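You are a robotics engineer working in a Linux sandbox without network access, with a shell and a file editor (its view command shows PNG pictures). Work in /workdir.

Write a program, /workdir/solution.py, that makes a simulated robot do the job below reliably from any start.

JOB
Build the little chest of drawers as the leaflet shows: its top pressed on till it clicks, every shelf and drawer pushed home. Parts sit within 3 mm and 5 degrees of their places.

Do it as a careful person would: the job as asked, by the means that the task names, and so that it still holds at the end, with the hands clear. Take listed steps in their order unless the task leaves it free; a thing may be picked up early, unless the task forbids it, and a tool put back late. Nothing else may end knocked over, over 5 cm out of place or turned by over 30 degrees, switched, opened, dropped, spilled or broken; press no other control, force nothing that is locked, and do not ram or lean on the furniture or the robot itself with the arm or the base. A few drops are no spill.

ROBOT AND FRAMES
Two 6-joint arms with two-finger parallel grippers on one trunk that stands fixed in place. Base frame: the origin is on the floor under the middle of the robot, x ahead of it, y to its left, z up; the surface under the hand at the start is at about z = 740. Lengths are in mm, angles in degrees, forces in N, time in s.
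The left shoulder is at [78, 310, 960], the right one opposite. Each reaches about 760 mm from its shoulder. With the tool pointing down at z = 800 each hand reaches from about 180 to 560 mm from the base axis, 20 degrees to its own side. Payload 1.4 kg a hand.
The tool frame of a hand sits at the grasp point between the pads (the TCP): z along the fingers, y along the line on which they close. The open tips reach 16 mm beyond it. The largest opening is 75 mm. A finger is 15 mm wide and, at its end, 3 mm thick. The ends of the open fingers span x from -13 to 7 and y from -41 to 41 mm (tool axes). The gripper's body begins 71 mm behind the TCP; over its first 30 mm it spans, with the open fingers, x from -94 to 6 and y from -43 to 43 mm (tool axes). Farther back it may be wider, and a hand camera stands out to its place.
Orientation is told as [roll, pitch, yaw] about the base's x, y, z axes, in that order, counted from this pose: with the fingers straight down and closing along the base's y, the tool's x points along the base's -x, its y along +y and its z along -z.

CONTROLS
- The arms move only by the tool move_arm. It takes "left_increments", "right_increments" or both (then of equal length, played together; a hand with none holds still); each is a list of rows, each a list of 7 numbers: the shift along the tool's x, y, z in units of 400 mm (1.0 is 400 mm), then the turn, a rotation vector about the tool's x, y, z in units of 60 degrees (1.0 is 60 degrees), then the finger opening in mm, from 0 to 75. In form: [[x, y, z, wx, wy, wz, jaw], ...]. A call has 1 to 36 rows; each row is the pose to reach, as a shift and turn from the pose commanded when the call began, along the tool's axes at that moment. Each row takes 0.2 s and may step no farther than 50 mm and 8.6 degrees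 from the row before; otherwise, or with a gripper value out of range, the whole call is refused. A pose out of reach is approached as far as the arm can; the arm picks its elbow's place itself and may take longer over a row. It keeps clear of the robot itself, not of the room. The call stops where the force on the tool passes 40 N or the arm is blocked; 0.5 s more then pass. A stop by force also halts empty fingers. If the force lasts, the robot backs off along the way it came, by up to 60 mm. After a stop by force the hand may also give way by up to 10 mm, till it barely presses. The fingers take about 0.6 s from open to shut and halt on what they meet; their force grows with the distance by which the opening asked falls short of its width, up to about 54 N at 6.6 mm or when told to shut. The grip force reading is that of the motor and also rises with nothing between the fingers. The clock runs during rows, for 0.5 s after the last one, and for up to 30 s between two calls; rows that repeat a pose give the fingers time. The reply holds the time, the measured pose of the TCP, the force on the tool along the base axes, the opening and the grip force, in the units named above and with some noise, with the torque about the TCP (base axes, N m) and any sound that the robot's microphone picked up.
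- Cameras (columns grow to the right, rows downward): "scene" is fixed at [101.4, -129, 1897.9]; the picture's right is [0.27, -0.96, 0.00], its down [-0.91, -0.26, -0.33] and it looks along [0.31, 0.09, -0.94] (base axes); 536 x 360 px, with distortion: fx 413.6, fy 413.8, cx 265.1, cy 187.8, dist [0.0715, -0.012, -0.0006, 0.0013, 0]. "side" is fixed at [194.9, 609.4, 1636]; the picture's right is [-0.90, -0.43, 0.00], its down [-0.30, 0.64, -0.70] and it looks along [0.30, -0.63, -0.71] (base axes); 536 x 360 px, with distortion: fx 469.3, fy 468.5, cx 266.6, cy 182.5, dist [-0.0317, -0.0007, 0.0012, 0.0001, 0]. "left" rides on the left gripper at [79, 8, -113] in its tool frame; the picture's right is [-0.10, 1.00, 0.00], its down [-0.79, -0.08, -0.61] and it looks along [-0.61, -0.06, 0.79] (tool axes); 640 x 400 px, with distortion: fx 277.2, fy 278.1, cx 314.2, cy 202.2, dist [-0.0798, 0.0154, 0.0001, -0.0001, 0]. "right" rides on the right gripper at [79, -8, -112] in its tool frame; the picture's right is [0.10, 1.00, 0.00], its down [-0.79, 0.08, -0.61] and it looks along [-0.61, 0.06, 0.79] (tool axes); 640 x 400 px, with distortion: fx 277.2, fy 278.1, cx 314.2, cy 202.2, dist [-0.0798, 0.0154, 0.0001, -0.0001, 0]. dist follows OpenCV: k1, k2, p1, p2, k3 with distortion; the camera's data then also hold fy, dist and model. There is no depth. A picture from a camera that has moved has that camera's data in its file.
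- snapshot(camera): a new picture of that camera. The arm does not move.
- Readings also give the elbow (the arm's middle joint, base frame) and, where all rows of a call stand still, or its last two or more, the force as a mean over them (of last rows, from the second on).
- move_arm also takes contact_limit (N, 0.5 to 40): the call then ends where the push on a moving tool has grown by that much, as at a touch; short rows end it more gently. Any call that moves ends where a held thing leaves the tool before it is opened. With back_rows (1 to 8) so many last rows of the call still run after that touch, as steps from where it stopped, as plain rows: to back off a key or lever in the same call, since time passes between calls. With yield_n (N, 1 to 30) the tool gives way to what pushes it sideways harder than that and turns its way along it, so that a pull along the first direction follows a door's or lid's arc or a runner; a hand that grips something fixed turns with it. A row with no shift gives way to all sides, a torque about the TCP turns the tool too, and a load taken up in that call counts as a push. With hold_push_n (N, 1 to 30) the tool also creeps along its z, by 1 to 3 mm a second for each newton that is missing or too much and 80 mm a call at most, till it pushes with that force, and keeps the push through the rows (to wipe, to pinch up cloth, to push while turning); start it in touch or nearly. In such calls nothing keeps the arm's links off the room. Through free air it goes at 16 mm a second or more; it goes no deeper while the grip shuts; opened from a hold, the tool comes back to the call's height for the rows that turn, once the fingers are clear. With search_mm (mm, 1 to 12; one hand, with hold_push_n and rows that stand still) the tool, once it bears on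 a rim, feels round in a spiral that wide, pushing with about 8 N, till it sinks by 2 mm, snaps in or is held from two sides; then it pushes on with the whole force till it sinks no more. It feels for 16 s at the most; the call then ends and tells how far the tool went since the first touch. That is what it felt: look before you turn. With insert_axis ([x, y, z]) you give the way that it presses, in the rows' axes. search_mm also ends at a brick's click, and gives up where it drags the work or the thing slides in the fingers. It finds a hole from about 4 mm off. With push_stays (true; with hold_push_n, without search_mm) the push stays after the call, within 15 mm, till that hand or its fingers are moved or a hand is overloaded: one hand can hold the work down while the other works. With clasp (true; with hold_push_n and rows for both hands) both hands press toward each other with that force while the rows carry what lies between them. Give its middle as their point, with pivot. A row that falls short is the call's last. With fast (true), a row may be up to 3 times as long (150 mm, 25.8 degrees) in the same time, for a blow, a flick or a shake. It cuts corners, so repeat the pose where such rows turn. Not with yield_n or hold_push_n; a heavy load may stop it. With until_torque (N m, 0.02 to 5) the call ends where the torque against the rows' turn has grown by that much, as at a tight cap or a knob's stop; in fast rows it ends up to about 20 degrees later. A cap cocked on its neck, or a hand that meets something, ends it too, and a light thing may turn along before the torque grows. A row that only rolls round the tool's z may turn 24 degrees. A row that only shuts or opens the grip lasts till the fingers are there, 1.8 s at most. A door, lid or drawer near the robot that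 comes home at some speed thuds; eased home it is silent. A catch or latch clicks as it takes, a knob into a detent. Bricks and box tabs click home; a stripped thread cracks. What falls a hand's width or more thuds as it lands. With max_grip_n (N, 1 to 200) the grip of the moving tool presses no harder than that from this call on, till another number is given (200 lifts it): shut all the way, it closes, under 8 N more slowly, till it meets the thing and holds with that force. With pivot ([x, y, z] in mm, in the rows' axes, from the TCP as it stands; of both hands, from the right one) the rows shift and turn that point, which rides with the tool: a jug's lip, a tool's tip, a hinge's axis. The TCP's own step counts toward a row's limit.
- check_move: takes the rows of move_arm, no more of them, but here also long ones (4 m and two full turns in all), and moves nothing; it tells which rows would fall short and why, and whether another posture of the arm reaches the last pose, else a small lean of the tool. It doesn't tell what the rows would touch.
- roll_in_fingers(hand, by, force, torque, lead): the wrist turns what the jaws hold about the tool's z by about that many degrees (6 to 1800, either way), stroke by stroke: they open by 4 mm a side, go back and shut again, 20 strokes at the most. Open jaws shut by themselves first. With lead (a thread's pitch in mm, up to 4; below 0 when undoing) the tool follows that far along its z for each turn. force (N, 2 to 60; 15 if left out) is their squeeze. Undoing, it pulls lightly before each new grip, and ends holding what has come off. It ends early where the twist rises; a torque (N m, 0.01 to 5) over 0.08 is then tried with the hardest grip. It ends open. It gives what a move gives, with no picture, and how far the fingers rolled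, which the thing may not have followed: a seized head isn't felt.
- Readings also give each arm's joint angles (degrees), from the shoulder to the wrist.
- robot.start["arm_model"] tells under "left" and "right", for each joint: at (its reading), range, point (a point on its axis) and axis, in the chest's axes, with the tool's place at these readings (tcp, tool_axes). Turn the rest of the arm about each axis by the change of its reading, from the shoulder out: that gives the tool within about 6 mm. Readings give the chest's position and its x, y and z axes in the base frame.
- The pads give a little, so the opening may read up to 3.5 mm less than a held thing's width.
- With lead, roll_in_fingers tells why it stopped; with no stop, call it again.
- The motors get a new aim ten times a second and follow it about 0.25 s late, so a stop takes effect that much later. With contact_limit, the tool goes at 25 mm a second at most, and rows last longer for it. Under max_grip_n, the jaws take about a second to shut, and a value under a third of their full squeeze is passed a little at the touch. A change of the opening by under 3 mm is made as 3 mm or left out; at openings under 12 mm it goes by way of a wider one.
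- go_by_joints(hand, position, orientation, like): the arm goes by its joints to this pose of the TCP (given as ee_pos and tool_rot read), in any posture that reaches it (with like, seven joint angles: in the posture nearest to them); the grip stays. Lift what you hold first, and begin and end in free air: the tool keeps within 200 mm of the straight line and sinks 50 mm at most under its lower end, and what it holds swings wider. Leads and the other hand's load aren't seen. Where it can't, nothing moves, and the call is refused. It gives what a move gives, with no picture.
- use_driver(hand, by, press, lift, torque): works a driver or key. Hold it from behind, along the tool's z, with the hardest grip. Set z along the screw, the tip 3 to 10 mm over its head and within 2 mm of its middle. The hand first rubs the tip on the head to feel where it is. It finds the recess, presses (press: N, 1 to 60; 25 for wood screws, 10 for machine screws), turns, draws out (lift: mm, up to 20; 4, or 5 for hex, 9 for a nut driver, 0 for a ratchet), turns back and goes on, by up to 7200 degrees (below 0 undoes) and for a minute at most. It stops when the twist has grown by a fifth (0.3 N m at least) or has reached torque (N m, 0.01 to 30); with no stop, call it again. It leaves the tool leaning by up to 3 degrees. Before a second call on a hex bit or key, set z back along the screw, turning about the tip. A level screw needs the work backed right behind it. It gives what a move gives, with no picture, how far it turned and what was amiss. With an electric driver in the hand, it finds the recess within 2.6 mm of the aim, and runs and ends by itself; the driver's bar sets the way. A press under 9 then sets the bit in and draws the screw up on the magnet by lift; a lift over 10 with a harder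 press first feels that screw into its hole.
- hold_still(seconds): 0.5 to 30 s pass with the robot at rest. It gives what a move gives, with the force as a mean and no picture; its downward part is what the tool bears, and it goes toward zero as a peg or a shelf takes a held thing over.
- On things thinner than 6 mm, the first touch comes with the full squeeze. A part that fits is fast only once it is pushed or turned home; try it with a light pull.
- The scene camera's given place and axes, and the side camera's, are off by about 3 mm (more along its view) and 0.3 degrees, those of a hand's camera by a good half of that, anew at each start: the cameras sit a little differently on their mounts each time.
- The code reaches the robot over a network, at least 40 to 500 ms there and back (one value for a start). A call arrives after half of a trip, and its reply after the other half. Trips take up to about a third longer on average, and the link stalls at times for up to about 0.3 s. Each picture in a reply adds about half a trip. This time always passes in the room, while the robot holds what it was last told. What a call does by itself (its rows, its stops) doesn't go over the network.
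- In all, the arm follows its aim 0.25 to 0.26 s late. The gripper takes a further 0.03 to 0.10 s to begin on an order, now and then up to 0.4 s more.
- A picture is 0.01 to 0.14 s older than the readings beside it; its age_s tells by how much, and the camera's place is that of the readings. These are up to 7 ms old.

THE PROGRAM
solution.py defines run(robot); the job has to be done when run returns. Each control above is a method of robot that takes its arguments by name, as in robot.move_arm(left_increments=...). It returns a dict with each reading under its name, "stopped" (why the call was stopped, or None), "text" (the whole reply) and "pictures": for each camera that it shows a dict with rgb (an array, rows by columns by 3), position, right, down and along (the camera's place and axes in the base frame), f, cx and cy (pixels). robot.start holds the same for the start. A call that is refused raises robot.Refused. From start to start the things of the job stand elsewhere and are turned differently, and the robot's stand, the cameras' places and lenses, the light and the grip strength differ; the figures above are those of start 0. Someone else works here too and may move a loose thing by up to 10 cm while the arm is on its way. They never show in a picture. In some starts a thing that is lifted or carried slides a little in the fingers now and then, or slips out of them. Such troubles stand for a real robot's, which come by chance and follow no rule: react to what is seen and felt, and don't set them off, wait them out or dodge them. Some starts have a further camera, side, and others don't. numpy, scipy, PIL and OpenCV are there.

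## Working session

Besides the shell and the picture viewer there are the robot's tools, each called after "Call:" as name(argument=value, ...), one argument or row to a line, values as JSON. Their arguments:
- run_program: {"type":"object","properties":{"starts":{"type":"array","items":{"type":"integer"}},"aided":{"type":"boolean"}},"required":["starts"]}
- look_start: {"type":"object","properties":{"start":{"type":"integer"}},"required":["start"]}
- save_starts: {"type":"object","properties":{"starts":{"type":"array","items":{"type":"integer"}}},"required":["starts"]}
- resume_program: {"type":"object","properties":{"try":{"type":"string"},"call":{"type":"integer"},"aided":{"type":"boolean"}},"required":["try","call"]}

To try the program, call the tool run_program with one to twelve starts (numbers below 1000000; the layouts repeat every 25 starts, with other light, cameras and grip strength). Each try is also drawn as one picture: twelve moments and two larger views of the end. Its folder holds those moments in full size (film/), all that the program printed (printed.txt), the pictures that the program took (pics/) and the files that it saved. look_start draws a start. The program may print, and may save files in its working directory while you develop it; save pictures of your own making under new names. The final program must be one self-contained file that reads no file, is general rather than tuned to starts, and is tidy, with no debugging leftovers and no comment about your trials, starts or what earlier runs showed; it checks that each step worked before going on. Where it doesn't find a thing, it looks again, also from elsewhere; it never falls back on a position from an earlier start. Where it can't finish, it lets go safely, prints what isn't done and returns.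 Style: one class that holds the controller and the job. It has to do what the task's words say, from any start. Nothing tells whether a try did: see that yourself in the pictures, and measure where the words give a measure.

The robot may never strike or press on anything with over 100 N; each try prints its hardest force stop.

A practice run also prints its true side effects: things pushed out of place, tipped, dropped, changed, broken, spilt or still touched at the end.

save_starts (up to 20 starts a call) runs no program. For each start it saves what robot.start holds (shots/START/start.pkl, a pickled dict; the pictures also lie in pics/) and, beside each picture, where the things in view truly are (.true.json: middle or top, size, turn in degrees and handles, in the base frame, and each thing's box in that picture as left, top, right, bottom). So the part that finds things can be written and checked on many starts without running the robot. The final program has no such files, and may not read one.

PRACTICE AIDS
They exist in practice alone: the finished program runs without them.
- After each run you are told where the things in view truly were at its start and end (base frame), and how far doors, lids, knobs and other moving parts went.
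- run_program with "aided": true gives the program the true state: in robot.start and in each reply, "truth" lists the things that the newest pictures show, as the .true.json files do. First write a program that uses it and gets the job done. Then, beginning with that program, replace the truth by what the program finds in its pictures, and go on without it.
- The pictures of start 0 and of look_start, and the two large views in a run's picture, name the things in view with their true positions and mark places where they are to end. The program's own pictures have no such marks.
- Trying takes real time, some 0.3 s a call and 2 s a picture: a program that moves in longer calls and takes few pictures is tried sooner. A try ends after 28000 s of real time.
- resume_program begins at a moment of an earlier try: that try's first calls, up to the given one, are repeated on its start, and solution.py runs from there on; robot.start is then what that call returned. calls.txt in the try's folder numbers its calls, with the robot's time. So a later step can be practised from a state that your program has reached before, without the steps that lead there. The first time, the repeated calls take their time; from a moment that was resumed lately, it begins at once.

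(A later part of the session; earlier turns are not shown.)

```bash
cd /workdir; cat s/f_hands.py
```

```text
    # ------------------------------------------------------------ finding

    def merit(self, arm, tools, points, room, ignore=(), give=0):
        """Up to 15: how easily the arm reaches each pose while these points of the tool keep their room."""
        tools = np.array(tools)
        merits = np.minimum(self.reach_margin(arm, tools), 15)
        open_ones = merits > 0
        merits[open_ones] = np.minimum(merits[open_ones], 15 * self.clearance(points, tools[open_ones], ignore, give) / room)
        return merits

    def choose(self, merits):
        """The first option that serves well enough; after a mishap the best one, and after more any good one."""
        chance = self.random.uniform(.5 if self.mishaps > 1 else 1, 1, len(merits))
        return np.argmax(np.minimum(merits, 15 if self.mishaps else 8) * chance)

    def watch(self, arm, frame, yaws, leans=(42, 32, 22), distances=(290, 350)):
        """Looks at a frame's origin from the first of these sides that suits, if any does, and gives the view."""
        tools = np.array([frame @ tool_at(0, 0, 0, yaw, lean) @ at(*-(EYE + distance * GAZE))
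                          for yaw, lean, distance in product(yaws, leans, distances)])
        merits = np.minimum(self.merit(arm, tools, hand_points(75), 30), self.arm_gap(arm, self.solve(arm, tools)[0]) / 3)
        if merits.max() > 3 and not arm.load:
            self.travel(arm, tools[np.minimum(merits, 8).argmax()], 75)
            return self.look(arm)
        return None

    def scan(self):
        """Looks for the lost things with the fixed camera."""
        for arm in self.arms:
            self.park(arm)
        view = self.snapshot("scene")
        self.fit(view, self.tracked())
        self.search_all(view)
        return view

    def hunt(self, thing):
        """Looks from several sides around the place where a thing was last known, and finds it in any pose."""
        last, fallen = thing.local, thing.fallen
        centre = apply(last, middle(thing.kind))[:2] + self.random.normal(0, 15 * self.mishaps, 2)
        views, looker = [self.with_clues(self.scan(), thing)], None
        for arm in self.arms:
            self.park(self.other(arm))
            for yaws in ((30, 15, 45), (-75, -90, -60), (-20, -35, -5)):
                view = self.watch(arm, at(*centre, BOARD_TOP + 20), np.multiply(yaws, arm.side), (15, 0, 30), (250, 300))
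                if view and view.trusted:
                    views, looker = views + [self.with_clues(view, thing)], arm
            if len(views) > 3:
                break
        if not looker or thing.known:
            return
        thing.fallen = False
        self.put(thing, None, self.fallen_pose(thing, views, centre), 2, 2)
        self.park(self.other(looker))
        self.watch(looker, at(*apply(thing.local, middle(thing.kind))), np.multiply((-20, 10, -50, 40), looker.side),
                   (20, 5, 35), (210, 260, 310))
        if thing.support < .4:
            thing.known, thing.fallen, thing.local = False, fallen, last

    def locate(self, thing):
        """Looks for a lost thing with the fixed camera, around its last place, and then all over the board."""
        if not (thing.known or thing.fallen):
            self.scan()
        if not thing.known and seen_before(thing) and len(self.family(thing)) == 1:
            self.hunt(thing)
        for arm in (self.right, self.left):
            for spot in TOURS[arm.hand]:
                goal = self.board.local @ tool_at(*spot)
                if not (thing.known or thing.fallen or arm.load) and self.merit(arm, [goal], hand_points(75), 40)[0] > 8:
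                    self.park(self.other(arm))
                    self.travel(arm, goal)
                    self.search_all(self.look(arm))
        if not thing.known:
            raise RuntimeError(f"the {thing.kind} is not to be found")

    def face(self, thing, yaw):
        """Of the ways to regard a symmetric thing, takes one that is right side up and near a heading."""
        self.locate(thing)
        centre = at(*middle(thing.kind))
        ways = thing.local @ centre @ FLIPS[:4 if thing.kind in ("shelf", "back") else 2] @ inv(centre)
        best = np.argmax(2 * ways[:, 2, 2] + ways[:, :3, 0] @ at(yaw=yaw)[:3, 0])
        if best and not thing.parent:
            self.put(thing, None, ways[best], 1, 1)

    # ------------------------------------------------------------ taking and leaving

    def grip_merits(self, arm, thing, choices, frame, targets=()):
        """How well each grip serves for taking a thing at a pose and for bringing it to its targets."""
        tools, merits = np.array([grip.tool for grip in choices]), np.full(len(choices), 15.)
        skipped = self.family(self.board)[1:] if thing.parent is self.board else [thing]
        for opening, way in product({grip.opening for grip in choices}, (0, 45)):
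            these = np.array([grip.opening == opening for grip in choices]) & (merits > 0)
            if these.any():
                poses = backed_off(thing.kind, frame @ tools[these], way)
                merits[these] = np.minimum(merits[these], self.merit(arm, poses, hand_points(opening), 6, skipped, 5))
        for target in targets:
            merits = np.minimum(merits, self.reach_margin(arm, target @ tools))
        return np.minimum(merits, 15 * np.array([grip.worth for grip in choices]))

    def confirm(self, arm, thing):
        """Looks whether a thing is still where it was."""
        before = self.place(thing)
        self.look(arm)
        if not thing.known or max(apart(before, self.place(thing))) > 15:
            thing.fallen = not thing.known and self.mishaps > 0
            raise RuntimeError(f"the {thing.kind} is not where it was")

    @staticmethod
    def check_grip(thing, before):
        if (np.array(apart(before, thing.local)) > (10, 7)).any():
            raise RuntimeError(f"the {thing.kind} has slid in the fingers")

    def square(self, arm):
        """The pads centre what hangs freely between them and turn it square; in their plane it stays as it is."""
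        error = inv(arm.grip) @ inv(self.place(arm.load)) @ self.tool(arm)
        squared = twisted(np.r_[error[:3, 3], rotvec(error[:3, :3])] * (1, 0, 1, 0, 1, 0))
        self.put(arm.load, arm, inv(arm.grip @ squared), .6, .4)
        self.let_move(arm.load, 1.1, 1.2)

    def grasp(self, arm, thing, grip):
        """Closes the fingers on a thing."""
        self.park(self.other(arm))
        self.travel(arm, backed_off(thing.kind, self.place(thing) @ grip.tool, 60), grip.opening)
        self.confirm(arm, thing)
        self.work_with(arm, np.zeros(3))
        self.settle(arm, backed_off(thing.kind, self.place(thing) @ grip.tool, 32), 2.5, 1)
        self.confirm(arm, thing)
        self.settle(arm, self.place(thing) @ grip.tool, 1.8, 2)
        self.set_jaw(arm, 0, 6)
        if abs(arm.gap + 1 - grip.width) > 3.5 or arm.gap < 1.2:
            self.set_jaw(arm, grip.opening)
            self.let_move(thing, 3, 3)
            raise RuntimeError(f"the fingers missed the {thing.kind}")
        arm.load, arm.grip, arm.opening, arm.width = thing, grip.tool, grip.opening, arm.gap
        self.square(arm)

    def carry(self, arm, *frames, **manner):
        """Moves the held thing in straight lines through these poses."""
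        self.move(arm, *[frame @ inv(arm.load.local) for frame in frames], **manner)

    def lift(self, arm, thing, grip):
        self.grasp(arm, thing, grip)
        rise, step = (35, 35) if thing.kind in FACE_HEIGHT else (45, 12)
        self.carry(arm, at(z=rise) @ self.place(thing), step=step)

    def release(self, arm, parent=None, opening=None):
        thing = arm.load
        arm.load, arm.lead = None, np.zeros(6)
        self.put(thing, parent, inv(self.place(parent)) @ self.place(thing), 1.5, 1.5)
        self.follow(arm, [arm.joints] * 2, (0, 0))
        self.set_jaw(arm, opening or arm.opening)

    def set_down(self, arm, frame):
        thing, grip = arm.load, inv(arm.load.local)
        above = at(z=6 if thing.kind in FACE_HEIGHT else 26) @ frame
        self.travel(arm, at(z=19) @ above @ grip)
        if thing.known:
            self.confirm(arm, thing)
            self.work_with(arm, np.zeros(3))
            self.settle(arm, above @ inv(thing.local), 2.5, 2)
        self.carry(arm, at(z=-3) @ frame, step=5)
        self.release(arm, opening=None if thing.known else 75)
        self.move(arm, backed_off(thing.kind, self.tool(arm), 50), step=20)
        self.look(arm)

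    def free_stages(self, thing):
        """The free places for gripping a thing anew, and their worth: most where the hand that fits it gets at it."""
        hand, choices = FITTING_GRIPS[thing.kind]
        stages = self.board.local @ np.array(STAGES[thing.kind])
        stages = stages[self.clearance(SKINS[thing.kind], stages, [thing, self.board, *self.shelves * (thing is self.top)]) > 8]
        merits = [self.grip_merits(self.arms[HANDS.index(hand)], thing, choices, stage).max() for stage in stages]
        return stages, np.where(np.array(merits) > 6, 1, .3)

    def resting_places(self, arm):
        """The stages, and spare places for the held thing as it hangs, with their merits."""
        thing = arm.load
        stages, worths = self.free_stages(thing)
        rest = RESTS[np.argmax(RESTS[:, 2, :3] @ self.place(thing)[2, :3])]
        rest = at(z=-apply(rest, thing.shape.corners)[:, 2].min()) @ rest
        racked = [other for other in self.things if other.parent is self.board and thing.kind in RACK_SLOTS]
        spare = self.board.local @ np.array(SPARE_PLACES) @ rest
        spare = spare[self.clearance(SKINS[thing.kind], at(z=4) @ spare, give=5) > 8]
        frames = np.concatenate([stages, spare])
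        tools = frames @ inv(thing.local)
        merits = np.minimum(*[self.merit(arm, at(z=rise) @ tools, hand_points(arm.opening), 6, racked, 5) for rise in (3, 25)])
        return frames, np.minimum(merits, 10) * np.r_[worths, np.full(len(spare), .1)]

    def lay_aside(self, arm, least=0):
        """Sets the held thing down on the best place in reach, and tells whether there was one of that merit."""
        frames, merits = self.resting_places(arm)
        if merits.max(initial=0) > least:
            self.park(self.other(arm))
            self.set_down(arm, frames[self.choose(np.where(merits > least, merits / 1.25, 0))])
        elif not least:
            raise RuntimeError(f"there is no room to lay the {arm.load.kind} down")
        return not arm.load

    def pick_up(self, thing):
        """Lifts a thing with either hand, by a grip with which it can be staged or passed on if there is one."""
        hand, fitting = FITTING_GRIPS[thing.kind]
        stages, worths = self.free_stages(thing)
        options = []
        for choices in (MOVING_GRIPS.get(thing.kind), all_grips(thing.kind)):
            for arm in self.arms * bool(choices):
                merits = np.minimum(self.grip_merits(arm, thing, choices, self.place(thing)), 10)
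                for number in np.argsort(-merits, kind="stable")[:min((merits > 0).sum(), 60)]:
                    grip, future = choices[number], [2]
                    if thing.kind not in FACE_HEIGHT:
                        future += [10 * (arm.hand != hand and hands_apart(grip.tool, grip.opening, fitting[0]) > 2)]
                    elif len(stages):
                        future += list(np.minimum(self.reach_margin(arm, at(z=15) @ stages @ grip.tool), 10) * worths)
                    options.append((min(merits[number], max(future)) + .05 * merits[number], arm, grip))
            if max([option[0] for option in options], default=0) > 3 and self.mishaps < 3:
                break
        if not options:
            raise RuntimeError(f"no hand can get at the {thing.kind}")
        _, arm, grip = options[self.choose(np.array([option[0] for option in options]) * .75)]
        self.lift(arm, thing, grip)

    def hand_over(self, giver):
        """Passes the held thing to the other hand, by a grip that is as near as may be to the one for fitting it."""
        thing, taker, held = giver.load, self.other(giver), inv(giver.load.local)
        hand, fitting = FITTING_GRIPS[thing.kind]
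        choices = [grip for grip in fitting * (taker.hand == hand) if hands_apart(held, giver.opening, grip) > 2]
        if not choices:
            spare = [grip for grip in all_grips(thing.kind) if hands_apart(held, giver.opening, grip) > 4]
            worths = [grip.worth + (hands_apart(grip.tool, grip.opening, fitting[0]) > 3) * (thing.kind not in FACE_HEIGHT)
                      + .3 * self.random.random() for grip in spare]
            choices = [spare[number] for number in np.argsort(worths)[::-1][:8]]
        frames = jostled(np.array([at(330, 0, 890)] * 1500), 25, 150, self.random) @ at(*-middle(thing.kind))
        frames[0] = at(330, 0, 870)
        giving = self.merit(giver, frames @ held, self.moving_points(giver), 40)
        frames, giving = frames[giving > 3], giving[giving > 3]
        if not (choices and len(frames)):
            raise RuntimeError(f"the {thing.kind} cannot be passed on")
        theirs, merits = self.arm_balls(giver, self.solve(giver, frames @ held)[0])[:, None, :6], []
        for grip in choices:
            ours = self.arm_balls(taker, self.solve(taker, frames @ grip.tool)[0])[:, :6, None]
            merits.append(np.min([giving, (np.linalg.norm(ours - theirs, axis=-1).min((1, 2)) - 90) / 3,
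                                  *[self.merit(taker, frames @ grip.tool @ at(z=-way), PALM_SKIN[::4], 40) for way in (0, 60)],
                                  self.reach_margin(giver, frames @ held @ at(z=-70)) + 3], 0))
        number, best = np.divmod(self.choose(np.ravel(merits)), len(frames))
        if merits[number][best] < 1:
            raise RuntimeError(f"the {thing.kind} cannot be passed on")
        self.park(taker)
        self.travel(giver, frames[best] @ held)
        grip = thing.local
        self.watch(taker, at(*apply(self.place(thing), middle(thing.kind)), heading(self.tool(giver))),
                   (90, -90, 70, -70, 110, -110, 50, -50, 130, -130), (50, 35, 15))
        self.check_grip(thing, grip)
        self.grasp(taker, thing, choices[number])
        giver.load = None
        self.set_jaw(giver, min(giver.opening + 10, 75))
        self.move(giver, self.tool(giver) @ at(z=-70))
        self.look(giver)

    def free_hands(self, thing):
        """Lays down whatever else the hands hold, and the thing too if it is not known how it hangs."""
        for arm in self.arms:
            if arm.load and not (arm.load is thing and thing.known):
                self.lay_aside(arm)

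    def serves(self, arm, choices, targets):
        """Whether the hand holds its load by about one of these grips, and has the reach and room for its targets."""
        tool = inv(arm.load.local)
        distance, angle = min((apart(tool, grip.tool) for grip in choices), key=sum)
        tools = np.array(targets) @ tool
        roomy = self.clearance(hand_points(arm.opening), tools).min() > 4 or (distance < 8 and angle < 8)
        return distance < 70 and angle < 32 and roomy and self.reach_margin(arm, tools).min() > 0

    def obtain(self, thing, targets):
        """Gets a part into the hand that fits it, by a grip that serves for that, and gives that arm."""
        hand, choices = FITTING_GRIPS[thing.kind]
        arm, stale = self.arms[HANDS.index(hand)], self.mishaps in (2, 4)
        self.free_hands(thing)
        for _ in range(9):
            if arm.load and not stale and self.serves(arm, choices, targets):
                return arm
            stale = False
            if holder(thing):
                if not (thing.kind in FACE_HEIGHT and self.lay_aside(holder(thing), 2)):
                    self.hand_over(holder(thing))
                continue
            self.locate(thing)
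            if thing.kind in FACING:
                self.face(thing, FACING[thing.kind])
            merits = self.grip_merits(arm, thing, choices, self.place(thing), targets)
            if merits.max() > 3:
                self.lift(arm, thing, choices[self.choose(merits)])
            else:
                self.pick_up(thing)
        raise RuntimeError(f"the {thing.kind} cannot be gripped for fitting")

    # ------------------------------------------------------------ fitting

    def chest(self):
        if not self.plinth.known:
            raise RuntimeError("the chest is not where it was")
        return self.plinth.local

    def offset(self, thing, seat, point=(0, 0, 0)):
        """How far a point of a thing is from its place, along the axes of its seat in the chest."""
        return apply(inv(self.chest() @ seat) @ self.place(thing), point) - point

    def look_both(self, arm, thing):
        """Looks with both hands, and gives the share of a thing's edges that fit."""
        marks = []
        for looker in (arm, self.other(arm)):
            self.look(looker)
            marks.append((thing.shown, thing.shown * thing.support))
        shown, fitting = np.sum(marks, 0)
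        return (fitting + 3) / (shown + 6)

    def feed(self, arm, seat, stops, sway=(0, 0, 0, 0), force=(0, 0, 0), grip=None):
        """Leads a thing, trembling and swaying, through stops: a pose in its seat's frame and the rows to it.

        The grip is the tool's pose as seen from the thing; it is needed for one that is only pushed.
        """
        last, frames = stops[0][0], []
        for stop, rows in stops:
            frames += [between(last, stop, k / rows) for k in range(1, rows + 1)]
            last = stop
        waves = np.sin(np.outer(np.arange(len(frames)), 2 * np.pi / np.array([5, 7, 5, 12]))) * sway
        frames = [at(*wave) @ frame for wave, frame in zip(waves, frames)] + frames[-1:] * 3
        path = self.joint_path(arm, self.chest() @ seat @ np.array(frames) @ (inv(arm.load.local) if grip is None else grip))
        self.follow(arm, path, np.r_[np.full(len(waves), 2.1), 1.4, .9, 0],
                    np.outer(np.r_[np.linspace(0, 1, len(waves)), 1, .5, 0], force))
        self.let_move(self.plinth, .7, .4)
        if arm.load and not arm.load.guided:
            self.let_move(arm.load, .7, 1)

    def align(self, arm, seat, tip, within):
        """Brings the tip of the held thing to its place at a seat, going by the cameras."""
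        for attempt in range(5):
            self.settle(arm, self.chest() @ seat @ inv(arm.load.local), np.min(within), 2 if attempt else 1)
            self.look_both(arm, arm.load)
            if np.linalg.norm(self.offset(arm.load, seat, tip) / within) < 1:
                break

    def try_entry(self, arm, seat, plan, scatter):
        """Lines the held thing up, feeds it in and tells whether it went."""
        aim = seat @ at(*np.cross(plan.way, self.random.normal(0, scatter, 3)) + 1.5 * scatter * plan.way)
        self.align(arm, aim @ plan.stops[0][0], plan.tips[0], plan.within)
        self.feed(arm, aim, plan.stops, plan.sway)
        self.look_both(arm, arm.load)
        return (np.abs(self.offset(arm.load, seat @ plan.goal, plan.tips)) < plan.fits).all()

    def feed_on(self, arm, seat, plan):
        """Feeds the held thing deeper, as far as the hand has room, and tells whether it followed."""
        stops = np.array([at(*plan.way * way) @ plan.goal for way in np.arange(0, -plan.way @ plan.goal[:3, 3], 3)])
        room = self.clearance(hand_points(arm.opening), self.chest() @ seat @ stops @ inv(arm.load.local))
        count = max((np.minimum.accumulate(room) > 5).sum(), 1)
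        arm.load.guided = True
        self.feed(arm, seat, [(plan.goal, 1), (stops[count - 1], count)], plan.wiggle)
        self.look_both(arm, arm.load)
        return self.offset(arm.load, seat @ stops[count - 1], plan.tips[0]) @ plan.way > -8

    def withdraw(self, arm, seat, plan):
        """Draws the held thing straight out of its seat."""
        depth, clear = self.offset(arm.load, seat) @ plan.way, plan.stops[0][0][:3, 3] @ plan.way - 3
        rows = int(abs(depth - clear) / 5) + 4
        arm.load.guided = False
        self.feed(arm, seat, [(at(*plan.way * depth), 1), (at(*plan.way * clear), rows)])
        self.square(arm)

    def insert(self, arm, seat, plan, watched, yaws):
        """Brings the held thing into its seat while the other hand watches a point of the chest."""
        thing = arm.load
        self.park(self.other(arm))
        grip = thing.local
        self.travel(arm, self.chest() @ seat @ at(*plan.standoff) @ plan.stops[0][0] @ inv(grip))
        self.look(arm)
        self.watch(self.other(arm), self.chest() @ at(*watched), yaws)
        self.check_grip(thing, grip)
        self.work_with(arm, apply(thing.local, plan.tips[0]), self.chest()[:3, :3] @ plan.way)
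        for attempt in range(6):
            if self.try_entry(arm, seat, plan, min(.3 * attempt, 1)) and (not plan.wiggle or self.feed_on(arm, seat, plan)):
                return
            self.withdraw(arm, seat, plan)
        raise RuntimeError(f"the {thing.kind} does not go in")

    def verify(self, arm, thing, seat, tolerance):
        """Looks whether a part that was let go has come to sit in its place."""
        results = []
        for local in (seat, thing.local):
            self.put(thing, self.plinth, local, (1.2, 1.2, 2), 1)
            results.append((self.look_both(arm, thing), self.belief()))
            if results[-1][0] > .55:
                break
        support, belief = max(results, key=lambda result: result[0])
        self.restore(belief)
        if support < .3:
            self.put(thing, None, self.place(thing), 3, 3)
            self.look_both(arm, thing)
        if support < .3 or (np.abs(self.offset(thing, seat, thing.shape.corners)) > tolerance).any():
            raise RuntimeError(f"the {thing.kind} does not sit in its place")
        self.put(thing, self.plinth, seat, .4, .3)

    def press(self, arm, force):
        """Builds up a force where the hand stands, and eases it off again. The arm's guard may end this early."""
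        shares = np.r_[np.linspace(0, 1, int(np.linalg.norm(force) / 3) + 3), 1, 1]
        try:
            self.follow(arm, [arm.joints] * len(shares), np.ones(len(shares)), np.outer(shares, force))
            self.follow(arm, [arm.joints] * len(shares), np.zeros(len(shares)), np.outer(shares[::-1], force))
        except RuntimeError:
            if not arm.load:
                raise

    def touched_depth(self, arm, thing, seat):
        """Where a shelf or drawer is if the fingertips touch its front, counted from its seat."""
        edge = apply(inv(self.chest() @ seat) @ self.tool(arm), FINGER_EDGE)
        return edge[(edge[:, 2] > 0) & (edge[:, 2] < thing.shape.high[2]), 0].max(initial=-200) + thing.shape.high[0]

    def push_home(self, thing, seat):
        """Pushes with the fingertips in short, rising strokes: pressed down, the part would jam and shove the chest."""
        arm, tool, depth = self.left, pusher(thing.kind, seat), self.offset(thing, seat)[0]
        self.travel(arm, self.chest() @ seat @ at(depth - 28) @ tool, 32)
        self.work_with(arm, np.zeros(3), self.chest()[:3, 0])
        self.look(arm)
        self.settle(arm, self.chest() @ seat @ at(depth - 9, 0, -1) @ tool, 2, 2)
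        rise = 0
        for _ in range(14):
            before, aim = depth, depth + 20 if depth < -16 else 6
            self.feed(arm, seat, [(inv(self.chest() @ seat) @ self.tool(arm) @ inv(tool), 1), (at(depth - 6, 0, -1), 5),
                                  (at(aim, 0, 1.5 + rise - depth / 16), 9)], grip=tool)
            self.put(thing, self.plinth, seat @ at(max(depth, self.touched_depth(arm, thing, seat))), (1.5, .6, .6), .5)
            self.let_move(self.plinth, 1, .5)
            self.look(self.right)
            depth = max(depth, self.touched_depth(arm, thing, seat))
            if aim == 6 and depth > (.5 if depth > before + 1 else -2):
                break
            rise = min(rise + 3, 6) if depth < before + 6 and aim < 6 else 0
        self.put(thing, self.plinth, seat @ at(min(depth, 1)), (1, .4, .4), .3)
        self.move(arm, self.chest() @ seat @ at(min(depth, 0) - 45) @ tool, step=20)
        self.let_move(self.plinth, 1.5, .7)
        if self.look_both(arm, thing) < .25 or depth < -2:
            raise RuntimeError(f"the {thing.kind} is not home")
```

```bash
cd /workdir; cat s/g_job.py s/h_run.py; cat dev.py x.py
```

```text
    # ------------------------------------------------------------ the job

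    def stash_top(self):
        """Lays the top on the shelves, where the right hand reaches it. That makes room for the chest."""
        top = self.top
        self.free_hands(top)
        for _ in range(5):
            if not holder(top):
                self.face(top, -90)
                self.pick_up(top)
            if self.lay_aside(holder(top), 2):
                return
            self.hand_over(holder(top))
        raise RuntimeError("the top does not get out of the way")

    def choose_site(self):
        """A place for the chest that is clear of the other parts and that both arms can work at."""
        sites = np.array([self.board.local @ at(u, v, 0, yaw)
                          for yaw in (-45, -40, -50, -35) for u in (64, 76, 86) for v in range(150, -40, -10)])
        rim = SKINS["plinth"][SKINS["plinth"][:, 2] == PLINTH_HEIGHT]
        merits = 1.5 * self.clearance(rim, sites, [self.plinth])
        for hand, poses in WORK_POSES.items():
            for tool in poses:
                merits = np.minimum(merits, self.reach_margin(self.arms[HANDS.index(hand)], sites @ tool))
        return sites[merits.argmax()]

    def place_plinth(self):
        arm, plinth, site = self.right, self.plinth, self.choose_site()
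        if not arm.load:
            self.face(plinth, heading(site))
            merits = self.grip_merits(arm, plinth, PLINTH_GRIPS, plinth.local, [site])
            if merits.max() < 0:
                raise RuntimeError("the right hand cannot get at the plinth")
            self.grasp(arm, plinth, PLINTH_GRIPS[self.choose(merits)])
        shifted = pose(self.place(plinth)[:3, :3], site[:3, 3])
        self.carry(arm, at(z=5) @ self.place(plinth), at(z=5) @ shifted, at(z=5) @ site, step=20)
        self.carry(arm, at(z=-3) @ site)
        self.release(arm, opening=58)
        self.put(plinth, None, at(*plinth.local[:2, 3], BOARD_TOP, heading(plinth.local)), .4, .15)
        self.let_move(plinth, 2.5, 2.5)
        self.move(arm, at(z=50) @ self.tool(arm), step=20)
        self.look(arm)
        distance, angle = apart(plinth.local, site)
        if not plinth.known or distance > 12 or angle > 6:
            raise RuntimeError("the plinth did not get to its place")

    def stand_upright(self, upright, seat):
        arm = self.obtain(upright, [self.chest() @ seat @ at(z=z) for z in (0, 60)])
        self.insert(arm, seat, UPRIGHT_ENTRY, apply(seat, (0, 0, 96)), (90, 75, 60, 105))
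        for force in (2, 3, 4, 5):
            self.feed(arm, seat, [(at(-1, 0, 6), 1), (at(), 4), (at(), 6)], (1, 1, 0, 1.5), (0, 0, -force))
            self.look_both(arm, upright)
            if self.offset(upright, seat)[2] < 4:
                break
        self.release(arm, self.plinth)
        self.move(arm, self.tool(arm) @ at(z=-50), step=20)
        self.verify(arm, upright, seat, (5, 5, 3))

    def fit_back(self, back, seat):
        if back.parent is self.plinth:
            self.grasp(self.right, back, BACK_GRIPS[0])
            self.withdraw(self.right, seat, BACK_ENTRY)
        arm = self.obtain(back, [self.chest() @ seat @ at(z=22) @ BACK_ENTRY.stops[0][0]])
        arm.opening = 22
        self.insert(arm, seat, BACK_ENTRY, (61, 0, 160), (0, -15, 15, -30))
        self.release(arm, self.plinth)
        self.move(arm, self.tool(arm) @ at(z=-50), step=20)
        self.verify(arm, back, seat, (5, 5, 8))

    def fit_top(self):
        arm, top, seat = self.right, self.top, TOP_SEAT
        if not self.clicked():
            if top.parent is self.plinth:
                self.put(top, None, self.place(top), 3, 3)
            self.obtain(top, [self.chest() @ at(z=25) @ seat])
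            self.insert(arm, seat, TOP_ENTRY, (0, 0, 150), (0, -15, 15, -30))
            for force in range(18, 40, 3):
                if not self.clicked():
                    self.press(arm, (0, 0, -force))
            if not self.clicked():
                raise RuntimeError("the top does not click")
        if arm.load:
            self.release(arm, self.plinth)
            self.move(arm, self.tool(arm) @ at(z=-50), step=20)
        self.verify(arm, top, seat, 6)

    def clicked(self):
        """Whether the top has snapped on, and not popped off since."""
        return self.heard.rfind("snap") > self.heard.rfind("pop")

    def slide_in(self, thing, seat):
        """Feeds a shelf or drawer in as far as the hand has room, and pushes it home."""
        arm = self.left
        if thing.parent is not self.plinth:
            self.obtain(thing, [self.chest() @ seat @ at(x) for x in (-160, -60)])
            plan = SHELF_ENTRY if thing.kind == "shelf" else DRAWER_ENTRIES[thing.colour]
            self.insert(arm, seat, plan, apply(seat, (-85, 0, 15)), (90, 75, 60, 105))
            self.release(arm, self.plinth)
            self.put(thing, self.plinth, seat @ at(self.offset(thing, seat)[0]), (2, .5, .6), .6)
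            self.move(arm, at(*self.chest()[:3, :3] @ (-65, 0, 5)) @ self.tool(arm), step=20)
            if self.look_both(arm, thing) < .25:
                self.put(thing, None, self.place(thing), 3, 3)
                self.look_both(arm, thing)
                raise RuntimeError(f"the {thing.kind} did not stay in")
        else:
            self.watch(self.right, self.chest() @ seat @ at(-85, 0, 15), (90, 75, 60, 105))
        self.push_home(thing, seat)

    def inspect(self, seats):
        """Looks from both sides whether the shelves and drawers have stayed home, and pushes those that have not."""
        for thing, seat in seats:
            self.put(thing, self.plinth, seat, (1.1, .3, .3), .2)
        doubted = set(range(len(seats)))
        for arm, yaws in ((self.left, (-25, -15, -35, 0)), (self.right, (45, 55, 35, 65))):
            self.park(self.other(arm))
            self.watch(arm, self.chest() @ at(-60, 0, 90), yaws, (45, 35, 25), (200, 240, 280))
            doubted &= {number for number, (thing, _) in enumerate(seats) if thing.support < .35}
        for number, (thing, seat) in enumerate(seats):
            if self.offset(thing, seat)[0] < -1.5 or (number in doubted and thing.kind == "drawer"):
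                self.put(thing, self.plinth, seat @ at(-5), (2, .3, .3), .2)
                self.slide_in(thing, seat)

    def steps(self):
        """The leaflet's steps, each as a name, a method and its arguments."""
        yield "look the parts over", self.survey
        yield "lay the top aside", self.stash_top
        yield "set the plinth", self.place_plinth
        for upright, y in zip(self.uprights, (-PITCH, 0, PITCH)):
            yield f"stand the {upright.kind}", self.stand_upright, upright, at(0, y, PLINTH_HEIGHT)
        yield "slide the back down", self.fit_back, self.back, BACK_SEAT
        yield "press the top on", self.fit_top
        self.shelves.sort(key=lambda shelf: shelf.local[1, 3])
        seats = [(shelf, at(0, y, PLINTH_HEIGHT + z + .5)) for shelf, (z, y) in zip(self.shelves, product(GROOVES, (-33, 33)))]
        seats += [(drawer, at(0, y, PLINTH_HEIGHT + DRAWER_FLOORS[drawer.colour] + .4))
                  for drawer, y in zip(self.drawers, (-33, 33) * 3)]
        for thing, seat in seats:
            yield f"slide a {thing.colour} {thing.kind} in", self.slide_in, thing, seat
        yield "check the chest", self.inspect, seats

    def recover(self):
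        """Draws the hands back into free air after a mishap."""
        for arm in self.arms:
            try:
                if self.clearance(self.moving_points(arm), self.tool(arm)[None])[0] < 10:
                    self.move(arm, at(z=30) @ self.tool(arm) if arm.haven is None else arm.haven, step=20)
            except RuntimeError as trouble:
                print(f"While backing off, {trouble}.")
            self.get_in_step(arm)

    def take_stock(self):
        """Finds what has been lost from sight, so that it is not run into."""
        for arm in self.arms:
            if arm.load and not arm.load.known:
                self.lay_aside(arm)
        for thing in self.things:
            if thing.fallen:
                self.locate(thing)
        if not all(thing.known for thing in self.things):
            self.scan()
        self.locate(self.plinth)

    def attempt(self, name, step, *arguments):
        for self.mishaps in range(8):
            try:
                if self.board.known:
                    self.take_stock()
                if "pop" in self.heard and not self.clicked():
                    self.fit_top()
                step(*arguments)
                return True
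            except RuntimeError as trouble:
                print(f"While trying to {name}, {trouble}.")
                self.recover()
        return False

    def let_go(self, arm):
        """Puts down what a hand still holds and takes the hand away."""
        if arm.load:
            self.lay_aside(arm)
        self.park(arm)

    def build(self):
        for name, *step in self.steps():
            if not self.attempt(name, *step):
                print(f"Not done: {name}, and all that follows.")
                break
        for arm in self.arms * 3:
            try:
                self.let_go(arm)
            except RuntimeError as trouble:
                print(f"While clearing the {arm.hand} hand, {trouble}.")
                self.recover()


def run(robot):
    ChestBuilder(robot).build()


import pickle, time, traceback, copy
RESUME = None


class Spy:
    def __init__(s, robot):
        s.r = robot; s.start = robot.start; s.Refused = robot.Refused; s.calls = 0; s.last = robot.start; s.truth = robot.start.get('truth'); s.wait = 0
    def __getattr__(s, name):
        def call(**k):
            t = time.time(); s.calls += 1
            r = getattr(s.r, name)(**k); s.wait += time.time() - t
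            if name == 'snapshot':
                s.truth = r.get('truth'); s.meta = {a: b for a, b in r['pictures'][k['camera']].items() if a != 'rgb'}
            else: s.last = r
            return r
        return call


def nm(b, t):
    return t.kind[:5].strip() + (t.colour[0] + str(b.drawers.index(t) % 2) if t.kind == 'drawer' else str([x is t for x in b.shelves].index(True)) if t.kind == 'shelf' else '') if t.kind != 'drawer' else t.colour[0] + str([x is t for x in b.drawers].index(True) % 2)


class Dev(ChestBuilder):
    def __init__(s, robot):
        s.out = open('log.txt', 'w'); s.states = open('states.pkl', 'wb'); s.t0 = time.time()
        s.moves = open('moves.pkl', 'wb')
        if RESUME:
            s.robot = Spy(robot); s.unpack(open(RESUME, 'rb').read()); s.robot.calls = int(RESUME.split('_')[-1][:-4])
        else: super().__init__(Spy(robot))
    def say(s, *a):
        print('[%d]' % s.robot.calls, *[np.round(x, 1).tolist() if isinstance(x, np.ndarray) else '%.2f' % x if isinstance(x, float) else x for x in a], file=s.out, flush=True)
    def state(s): return {k: v for k, v in s.__dict__.items() if k not in ('robot', 'out', 'states', 'moves')}
    def pack(s):
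        d = s.state()
        for t in s.things: t.shape = None
        raw = pickle.dumps(d)
        for t in s.things: t.shape = SHAPES[t.kind]
        return raw
    def unpack(s, raw):
        s.__dict__.update(pickle.loads(raw))
        pass
        for t in s.things: t.shape = SHAPES[t.kind]
    def snapshot(s, name):
        view = super().snapshot(name); s.before = None; raw = s.pack(); s.before = raw
        return view
    def dump(s, view):
        before, s.before = s.before, None
        pickle.dump(dict(call=s.robot.calls, cam=view.name, meta=s.robot.meta, before=before, after=s.pack(), truth=s.robot.truth), s.states); s.states.flush()
    def look(s, arm, *a, **k):
        c0 = s.camera(arm.hand)[0]; t = time.process_time()
        view = super().look(arm, *a, **k); s.dump(view)
        s.say('look', arm.hand[0], '' if view.trusted else 'UNTRUSTED', 'cam moved %.1f %.2f' % apart(c0, s.camera(arm.hand)[0]), ' '.join('%s:%d/%.0f' % (nm(s, x), x.shown, 100 * x.support) for x in s.things if x.shown), 'lost:' + ','.join(nm(s, x) for x in s.things if not x.known), '%.1fs' % (time.process_time() - t))
        return view
    def find_board(s):
        try: super().find_board()
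        finally:
            s.dump(SimpleNamespace(name='scene')); s.say('board', s.board.local[:2, 3], heading(s.board.local), 'lost:' + ','.join(nm(s, x) for x in s.things if not x.known))
    def search(s, view, thing, *a, **k):
        r = super().search(view, thing, *a, **k); s.say('search', nm(s, thing), r, s.place(thing)[:3, 3], heading(s.place(thing))); return r
    def send(s, arm, commands):
        try: super().send(arm, commands)
        finally: s.sent(arm, commands)
    def sent(s, arm, commands):
        L = s.robot.last
        pickle.dump(dict(call=s.robot.calls, hand=arm.hand, cmd=np.array(commands[-1]), q=arm.joints, f=L[arm.hand + '_ft_force'], t=L[arm.hand + '_ft_torque'], gap=arm.gap, grip=L[arm.hand + '_grip_force'], text=L['text']), s.moves); s.moves.flush()
        if L['stopped']: s.say('STOPPED', arm.hand, L['stopped'])
        odd = [l for l in L['text'].split('\n') if not l.startswith(('clock', 'left_', 'right_', 'chest ', 'stops so far', 'left joints', 'right joints'))]
        if odd: s.say('TEXT', odd)
        if np.linalg.norm(L[arm.hand + '_ft_force']) > 20: s.say('FORCE', np.array(L[arm.hand + '_ft_force']))
    def settle(s, arm, goal, *a, **k):
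        n = s.robot.calls; r = super().settle(arm, goal, *a, **k); T = s.tool(arm)
        s.say('settle', arm.hand[0], s.robot.calls - n, 'err', T[:3, 3] - goal[:3, 3], rotvec(T[:3, :3] @ goal[:3, :3].T) / DEG); return r
    def set_jaw(s, arm, jaw, *a, **k):
        super().set_jaw(arm, jaw, *a, **k); s.say('jaw', arm.hand[0], jaw, arm.gap, s.robot.last[arm.hand + '_grip_force'])
    def grasp(s, arm, thing, grip):
        s.say('grip', arm.hand[0], nm(s, thing), 'w', grip.width, grip.worth, grip.tool[:3, 3], grip.tool[:3, 2], 'at', s.place(thing)[:3, 3], heading(s.place(thing)), 'up', s.place(thing)[2, :3])
        super().grasp(arm, thing, grip)
    def slid_pose(s, thing, view):
        t = time.process_time(); r = super().slid_pose(thing, view); s.say('SLID?', nm(s, thing), '%.1f %.1f' % apart(r, s.place(thing)), '%.0fs' % (time.process_time() - t)); return r
    def lift(s, arm, thing, grip):
        super().lift(arm, thing, grip)
        name = nm(s, thing); drops = getattr(s, 'drops', [])
        s.pending = None
        if name in drops: drops.remove(name); s.pending = thing
    def follow(s, arm, path, *a, **k):
        if getattr(s, 'pending', None) is not None and arm.load is s.pending:
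            s.pending = None; n = int(s.random.integers(1, min(len(path), 9) + 1))
            super().follow(arm, path[:n]); load, arm.load = arm.load, None
            s.say('DROP', nm(s, load), s.place(load)[:3, 3], s.place(load)[2, :3])
            s.set_jaw(arm, min(arm.width + getattr(s, "wide", 12), 75), 4); arm.load = load; s.set_jaw(arm, 0, 6)
            raise RuntimeError('not dropped')
        super().follow(arm, path, *a, **k)
    def set_down(s, arm, frame):
        s.say('SETDOWN', arm.hand[0], nm(s, arm.load), (inv(s.board.local) @ frame)[:3, 3], heading(frame), frame[2, :3]); super().set_down(arm, frame)
    def hand_over(s, giver):
        t = time.process_time(); s.say('HANDOVER', giver.hand[0], nm(s, giver.load)); super().hand_over(giver); s.say('handed %.0fs' % (time.process_time() - t))
    def fallen_pose(s, thing, views, centre):
        t = time.process_time()
        pickle.dump(dict(state=s.pack(), thing=[x is thing for x in s.things].index(True), centre=centre, truth=s.robot.truth,
                         views=[SimpleNamespace(**{k: v for k, v in w.__dict__.items() if k != 'channels'} | dict(rgb=(w.rgb * 255).astype(np.uint8), clues=w.clues.astype(np.float16))) for w in views]), open('hunt_%d.pkl' % s.robot.calls, 'wb'))
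        r = super().fallen_pose(thing, views, centre)
        s.say('HUNT', nm(s, thing), len(views), apply(r, middle(thing.kind)), heading(r), 'up', r[2, :3] * 10, '%.0fs' % (time.process_time() - t)); return r
    def offset(s, thing, seat, point=(0, 0, 0)):
        r = super().offset(thing, seat, point); s.say('  offset', nm(s, thing), r if r.size < 7 else np.abs(r).max(0)); return r
    def attempt(s, name, step, *a):
        def logged(*a):
            try: step(*a)
            except RuntimeError as e: s.say('TROUBLE', name, e); raise
        s.say('STEP', name)
        import io, contextlib
        with contextlib.redirect_stdout(io.StringIO()): r = super().attempt(name, logged, *a)
        s.stepno = getattr(s, 'stepno', 0) + 1; s.checkpoint('s%d' % s.stepno); return r
    def steps(s):
        if not RESUME: return super().steps()
        if s.stepno > 8:
            class Fixed(list):
                def sort(self, **k): pass
            order = s.shelves if getattr(s, 'sorted', 0) else sorted(s.shelves, key=lambda t: (t.parent is not s.plinth, round(t.local[2, 3] / 45) * (t.parent is s.plinth), t.local[1, 3]))
            keep, s.shelves = s.shelves, Fixed(order); out = [x for x in super().steps()][s.stepno:]; s.shelves = order; return out
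        import itertools
        return itertools.islice(super().steps(), s.stepno, None)
    def push_home(s, thing, seat):
        n = s.robot.calls; c = s.plinth.local
        try: super().push_home(thing, seat)
        finally: s.say('PUSHED', nm(s, thing), s.robot.calls - n, (inv(s.plinth.local @ seat) @ s.place(thing))[:3, 3], 'chest moved %.1f %.1f' % apart(c, s.plinth.local))
    def touched_depth(s, arm, thing, seat):
        r = super().touched_depth(arm, thing, seat); s.say('  touch %.1f' % r, (inv(s.plinth.local @ seat) @ s.tool(arm) @ inv(pusher(thing.kind, seat)))[:3, 3], 'seen %.1f' % (inv(seat) @ thing.local)[0, 3]); return r
    def look_both(s, arm, thing):
        r = super().look_both(arm, thing); s.say('  support', nm(s, thing), float(r)); return r
    def route(s, arm, goal, points):
        t = time.process_time(); r = super().route(arm, goal, points); s.say('route', arm.hand[0], len(r), goal[:3, 3], '%.1fs' % (time.process_time() - t)); return r
    def try_entry(s, arm, seat, plan, scatter):
        t = arm.load; n = s.robot.calls; ok = super().try_entry(arm, seat, plan, scatter)
        rot = rotvec((inv(s.place(s.plinth) @ seat) @ s.place(t))[:3, :3]) / DEG
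        s.say('TRIAL', {'drawer': 'D' + str(t.colour)[0], 'top': 'T', 'back': 'B', 'shelf': 'S'}.get(t.kind, 'U'), 0, int(ok), s.robot.calls - n, np.zeros(3), ChestBuilder.offset(s, t, seat @ plan.goal, plan.tips[0]), rot)
        return ok
    def feed_on(s, arm, seat, plan):
        ok = super().feed_on(arm, seat, plan); s.say('FEDON', nm(s, arm.load), bool(ok), ChestBuilder.offset(s, arm.load, seat, plan.tips[0])); return ok
    def checkpoint(s, name):
        s.before = None; open('ck_%s_%d.pkl' % (name, s.robot.calls), 'wb').write(s.pack()); s.say('CHECKPOINT', name, 'real %.0f wait %.0f cpu %.0f' % (time.time() - s.t0, s.robot.wait, time.process_time()))
    def report(s):
        for arm in s.arms: e = arm.errors; s.say(arm.hand, 'base', e[:3], e[3:5] / DEG, 'off', e[OFFSET] / DEG, 'lash', e[LASH] / DEG * 10, 'mount', e[MOUNT][:3], 'bias', arm.bias / DEG)
        for t in s.things: s.say(nm(s, t), t.known, s.place(t)[:3, 3], heading(s.place(t)), 'knob', float(t.knob))


def run(robot):
    b = Dev(robot)
    try: script(b)
    except Exception:
        b.say(traceback.format_exc()); print(traceback.format_exc().splitlines()[-1])
    b.checkpoint('end'); b.report()


def ticket():
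    import os
    for n in range(100):
        try: os.mkdir('/workdir/tmp/tickets/%d' % n); return n
        except FileExistsError: pass
        except Exception: return int(time.time() * 1000) % 6
def script(b):
    b.build()
```

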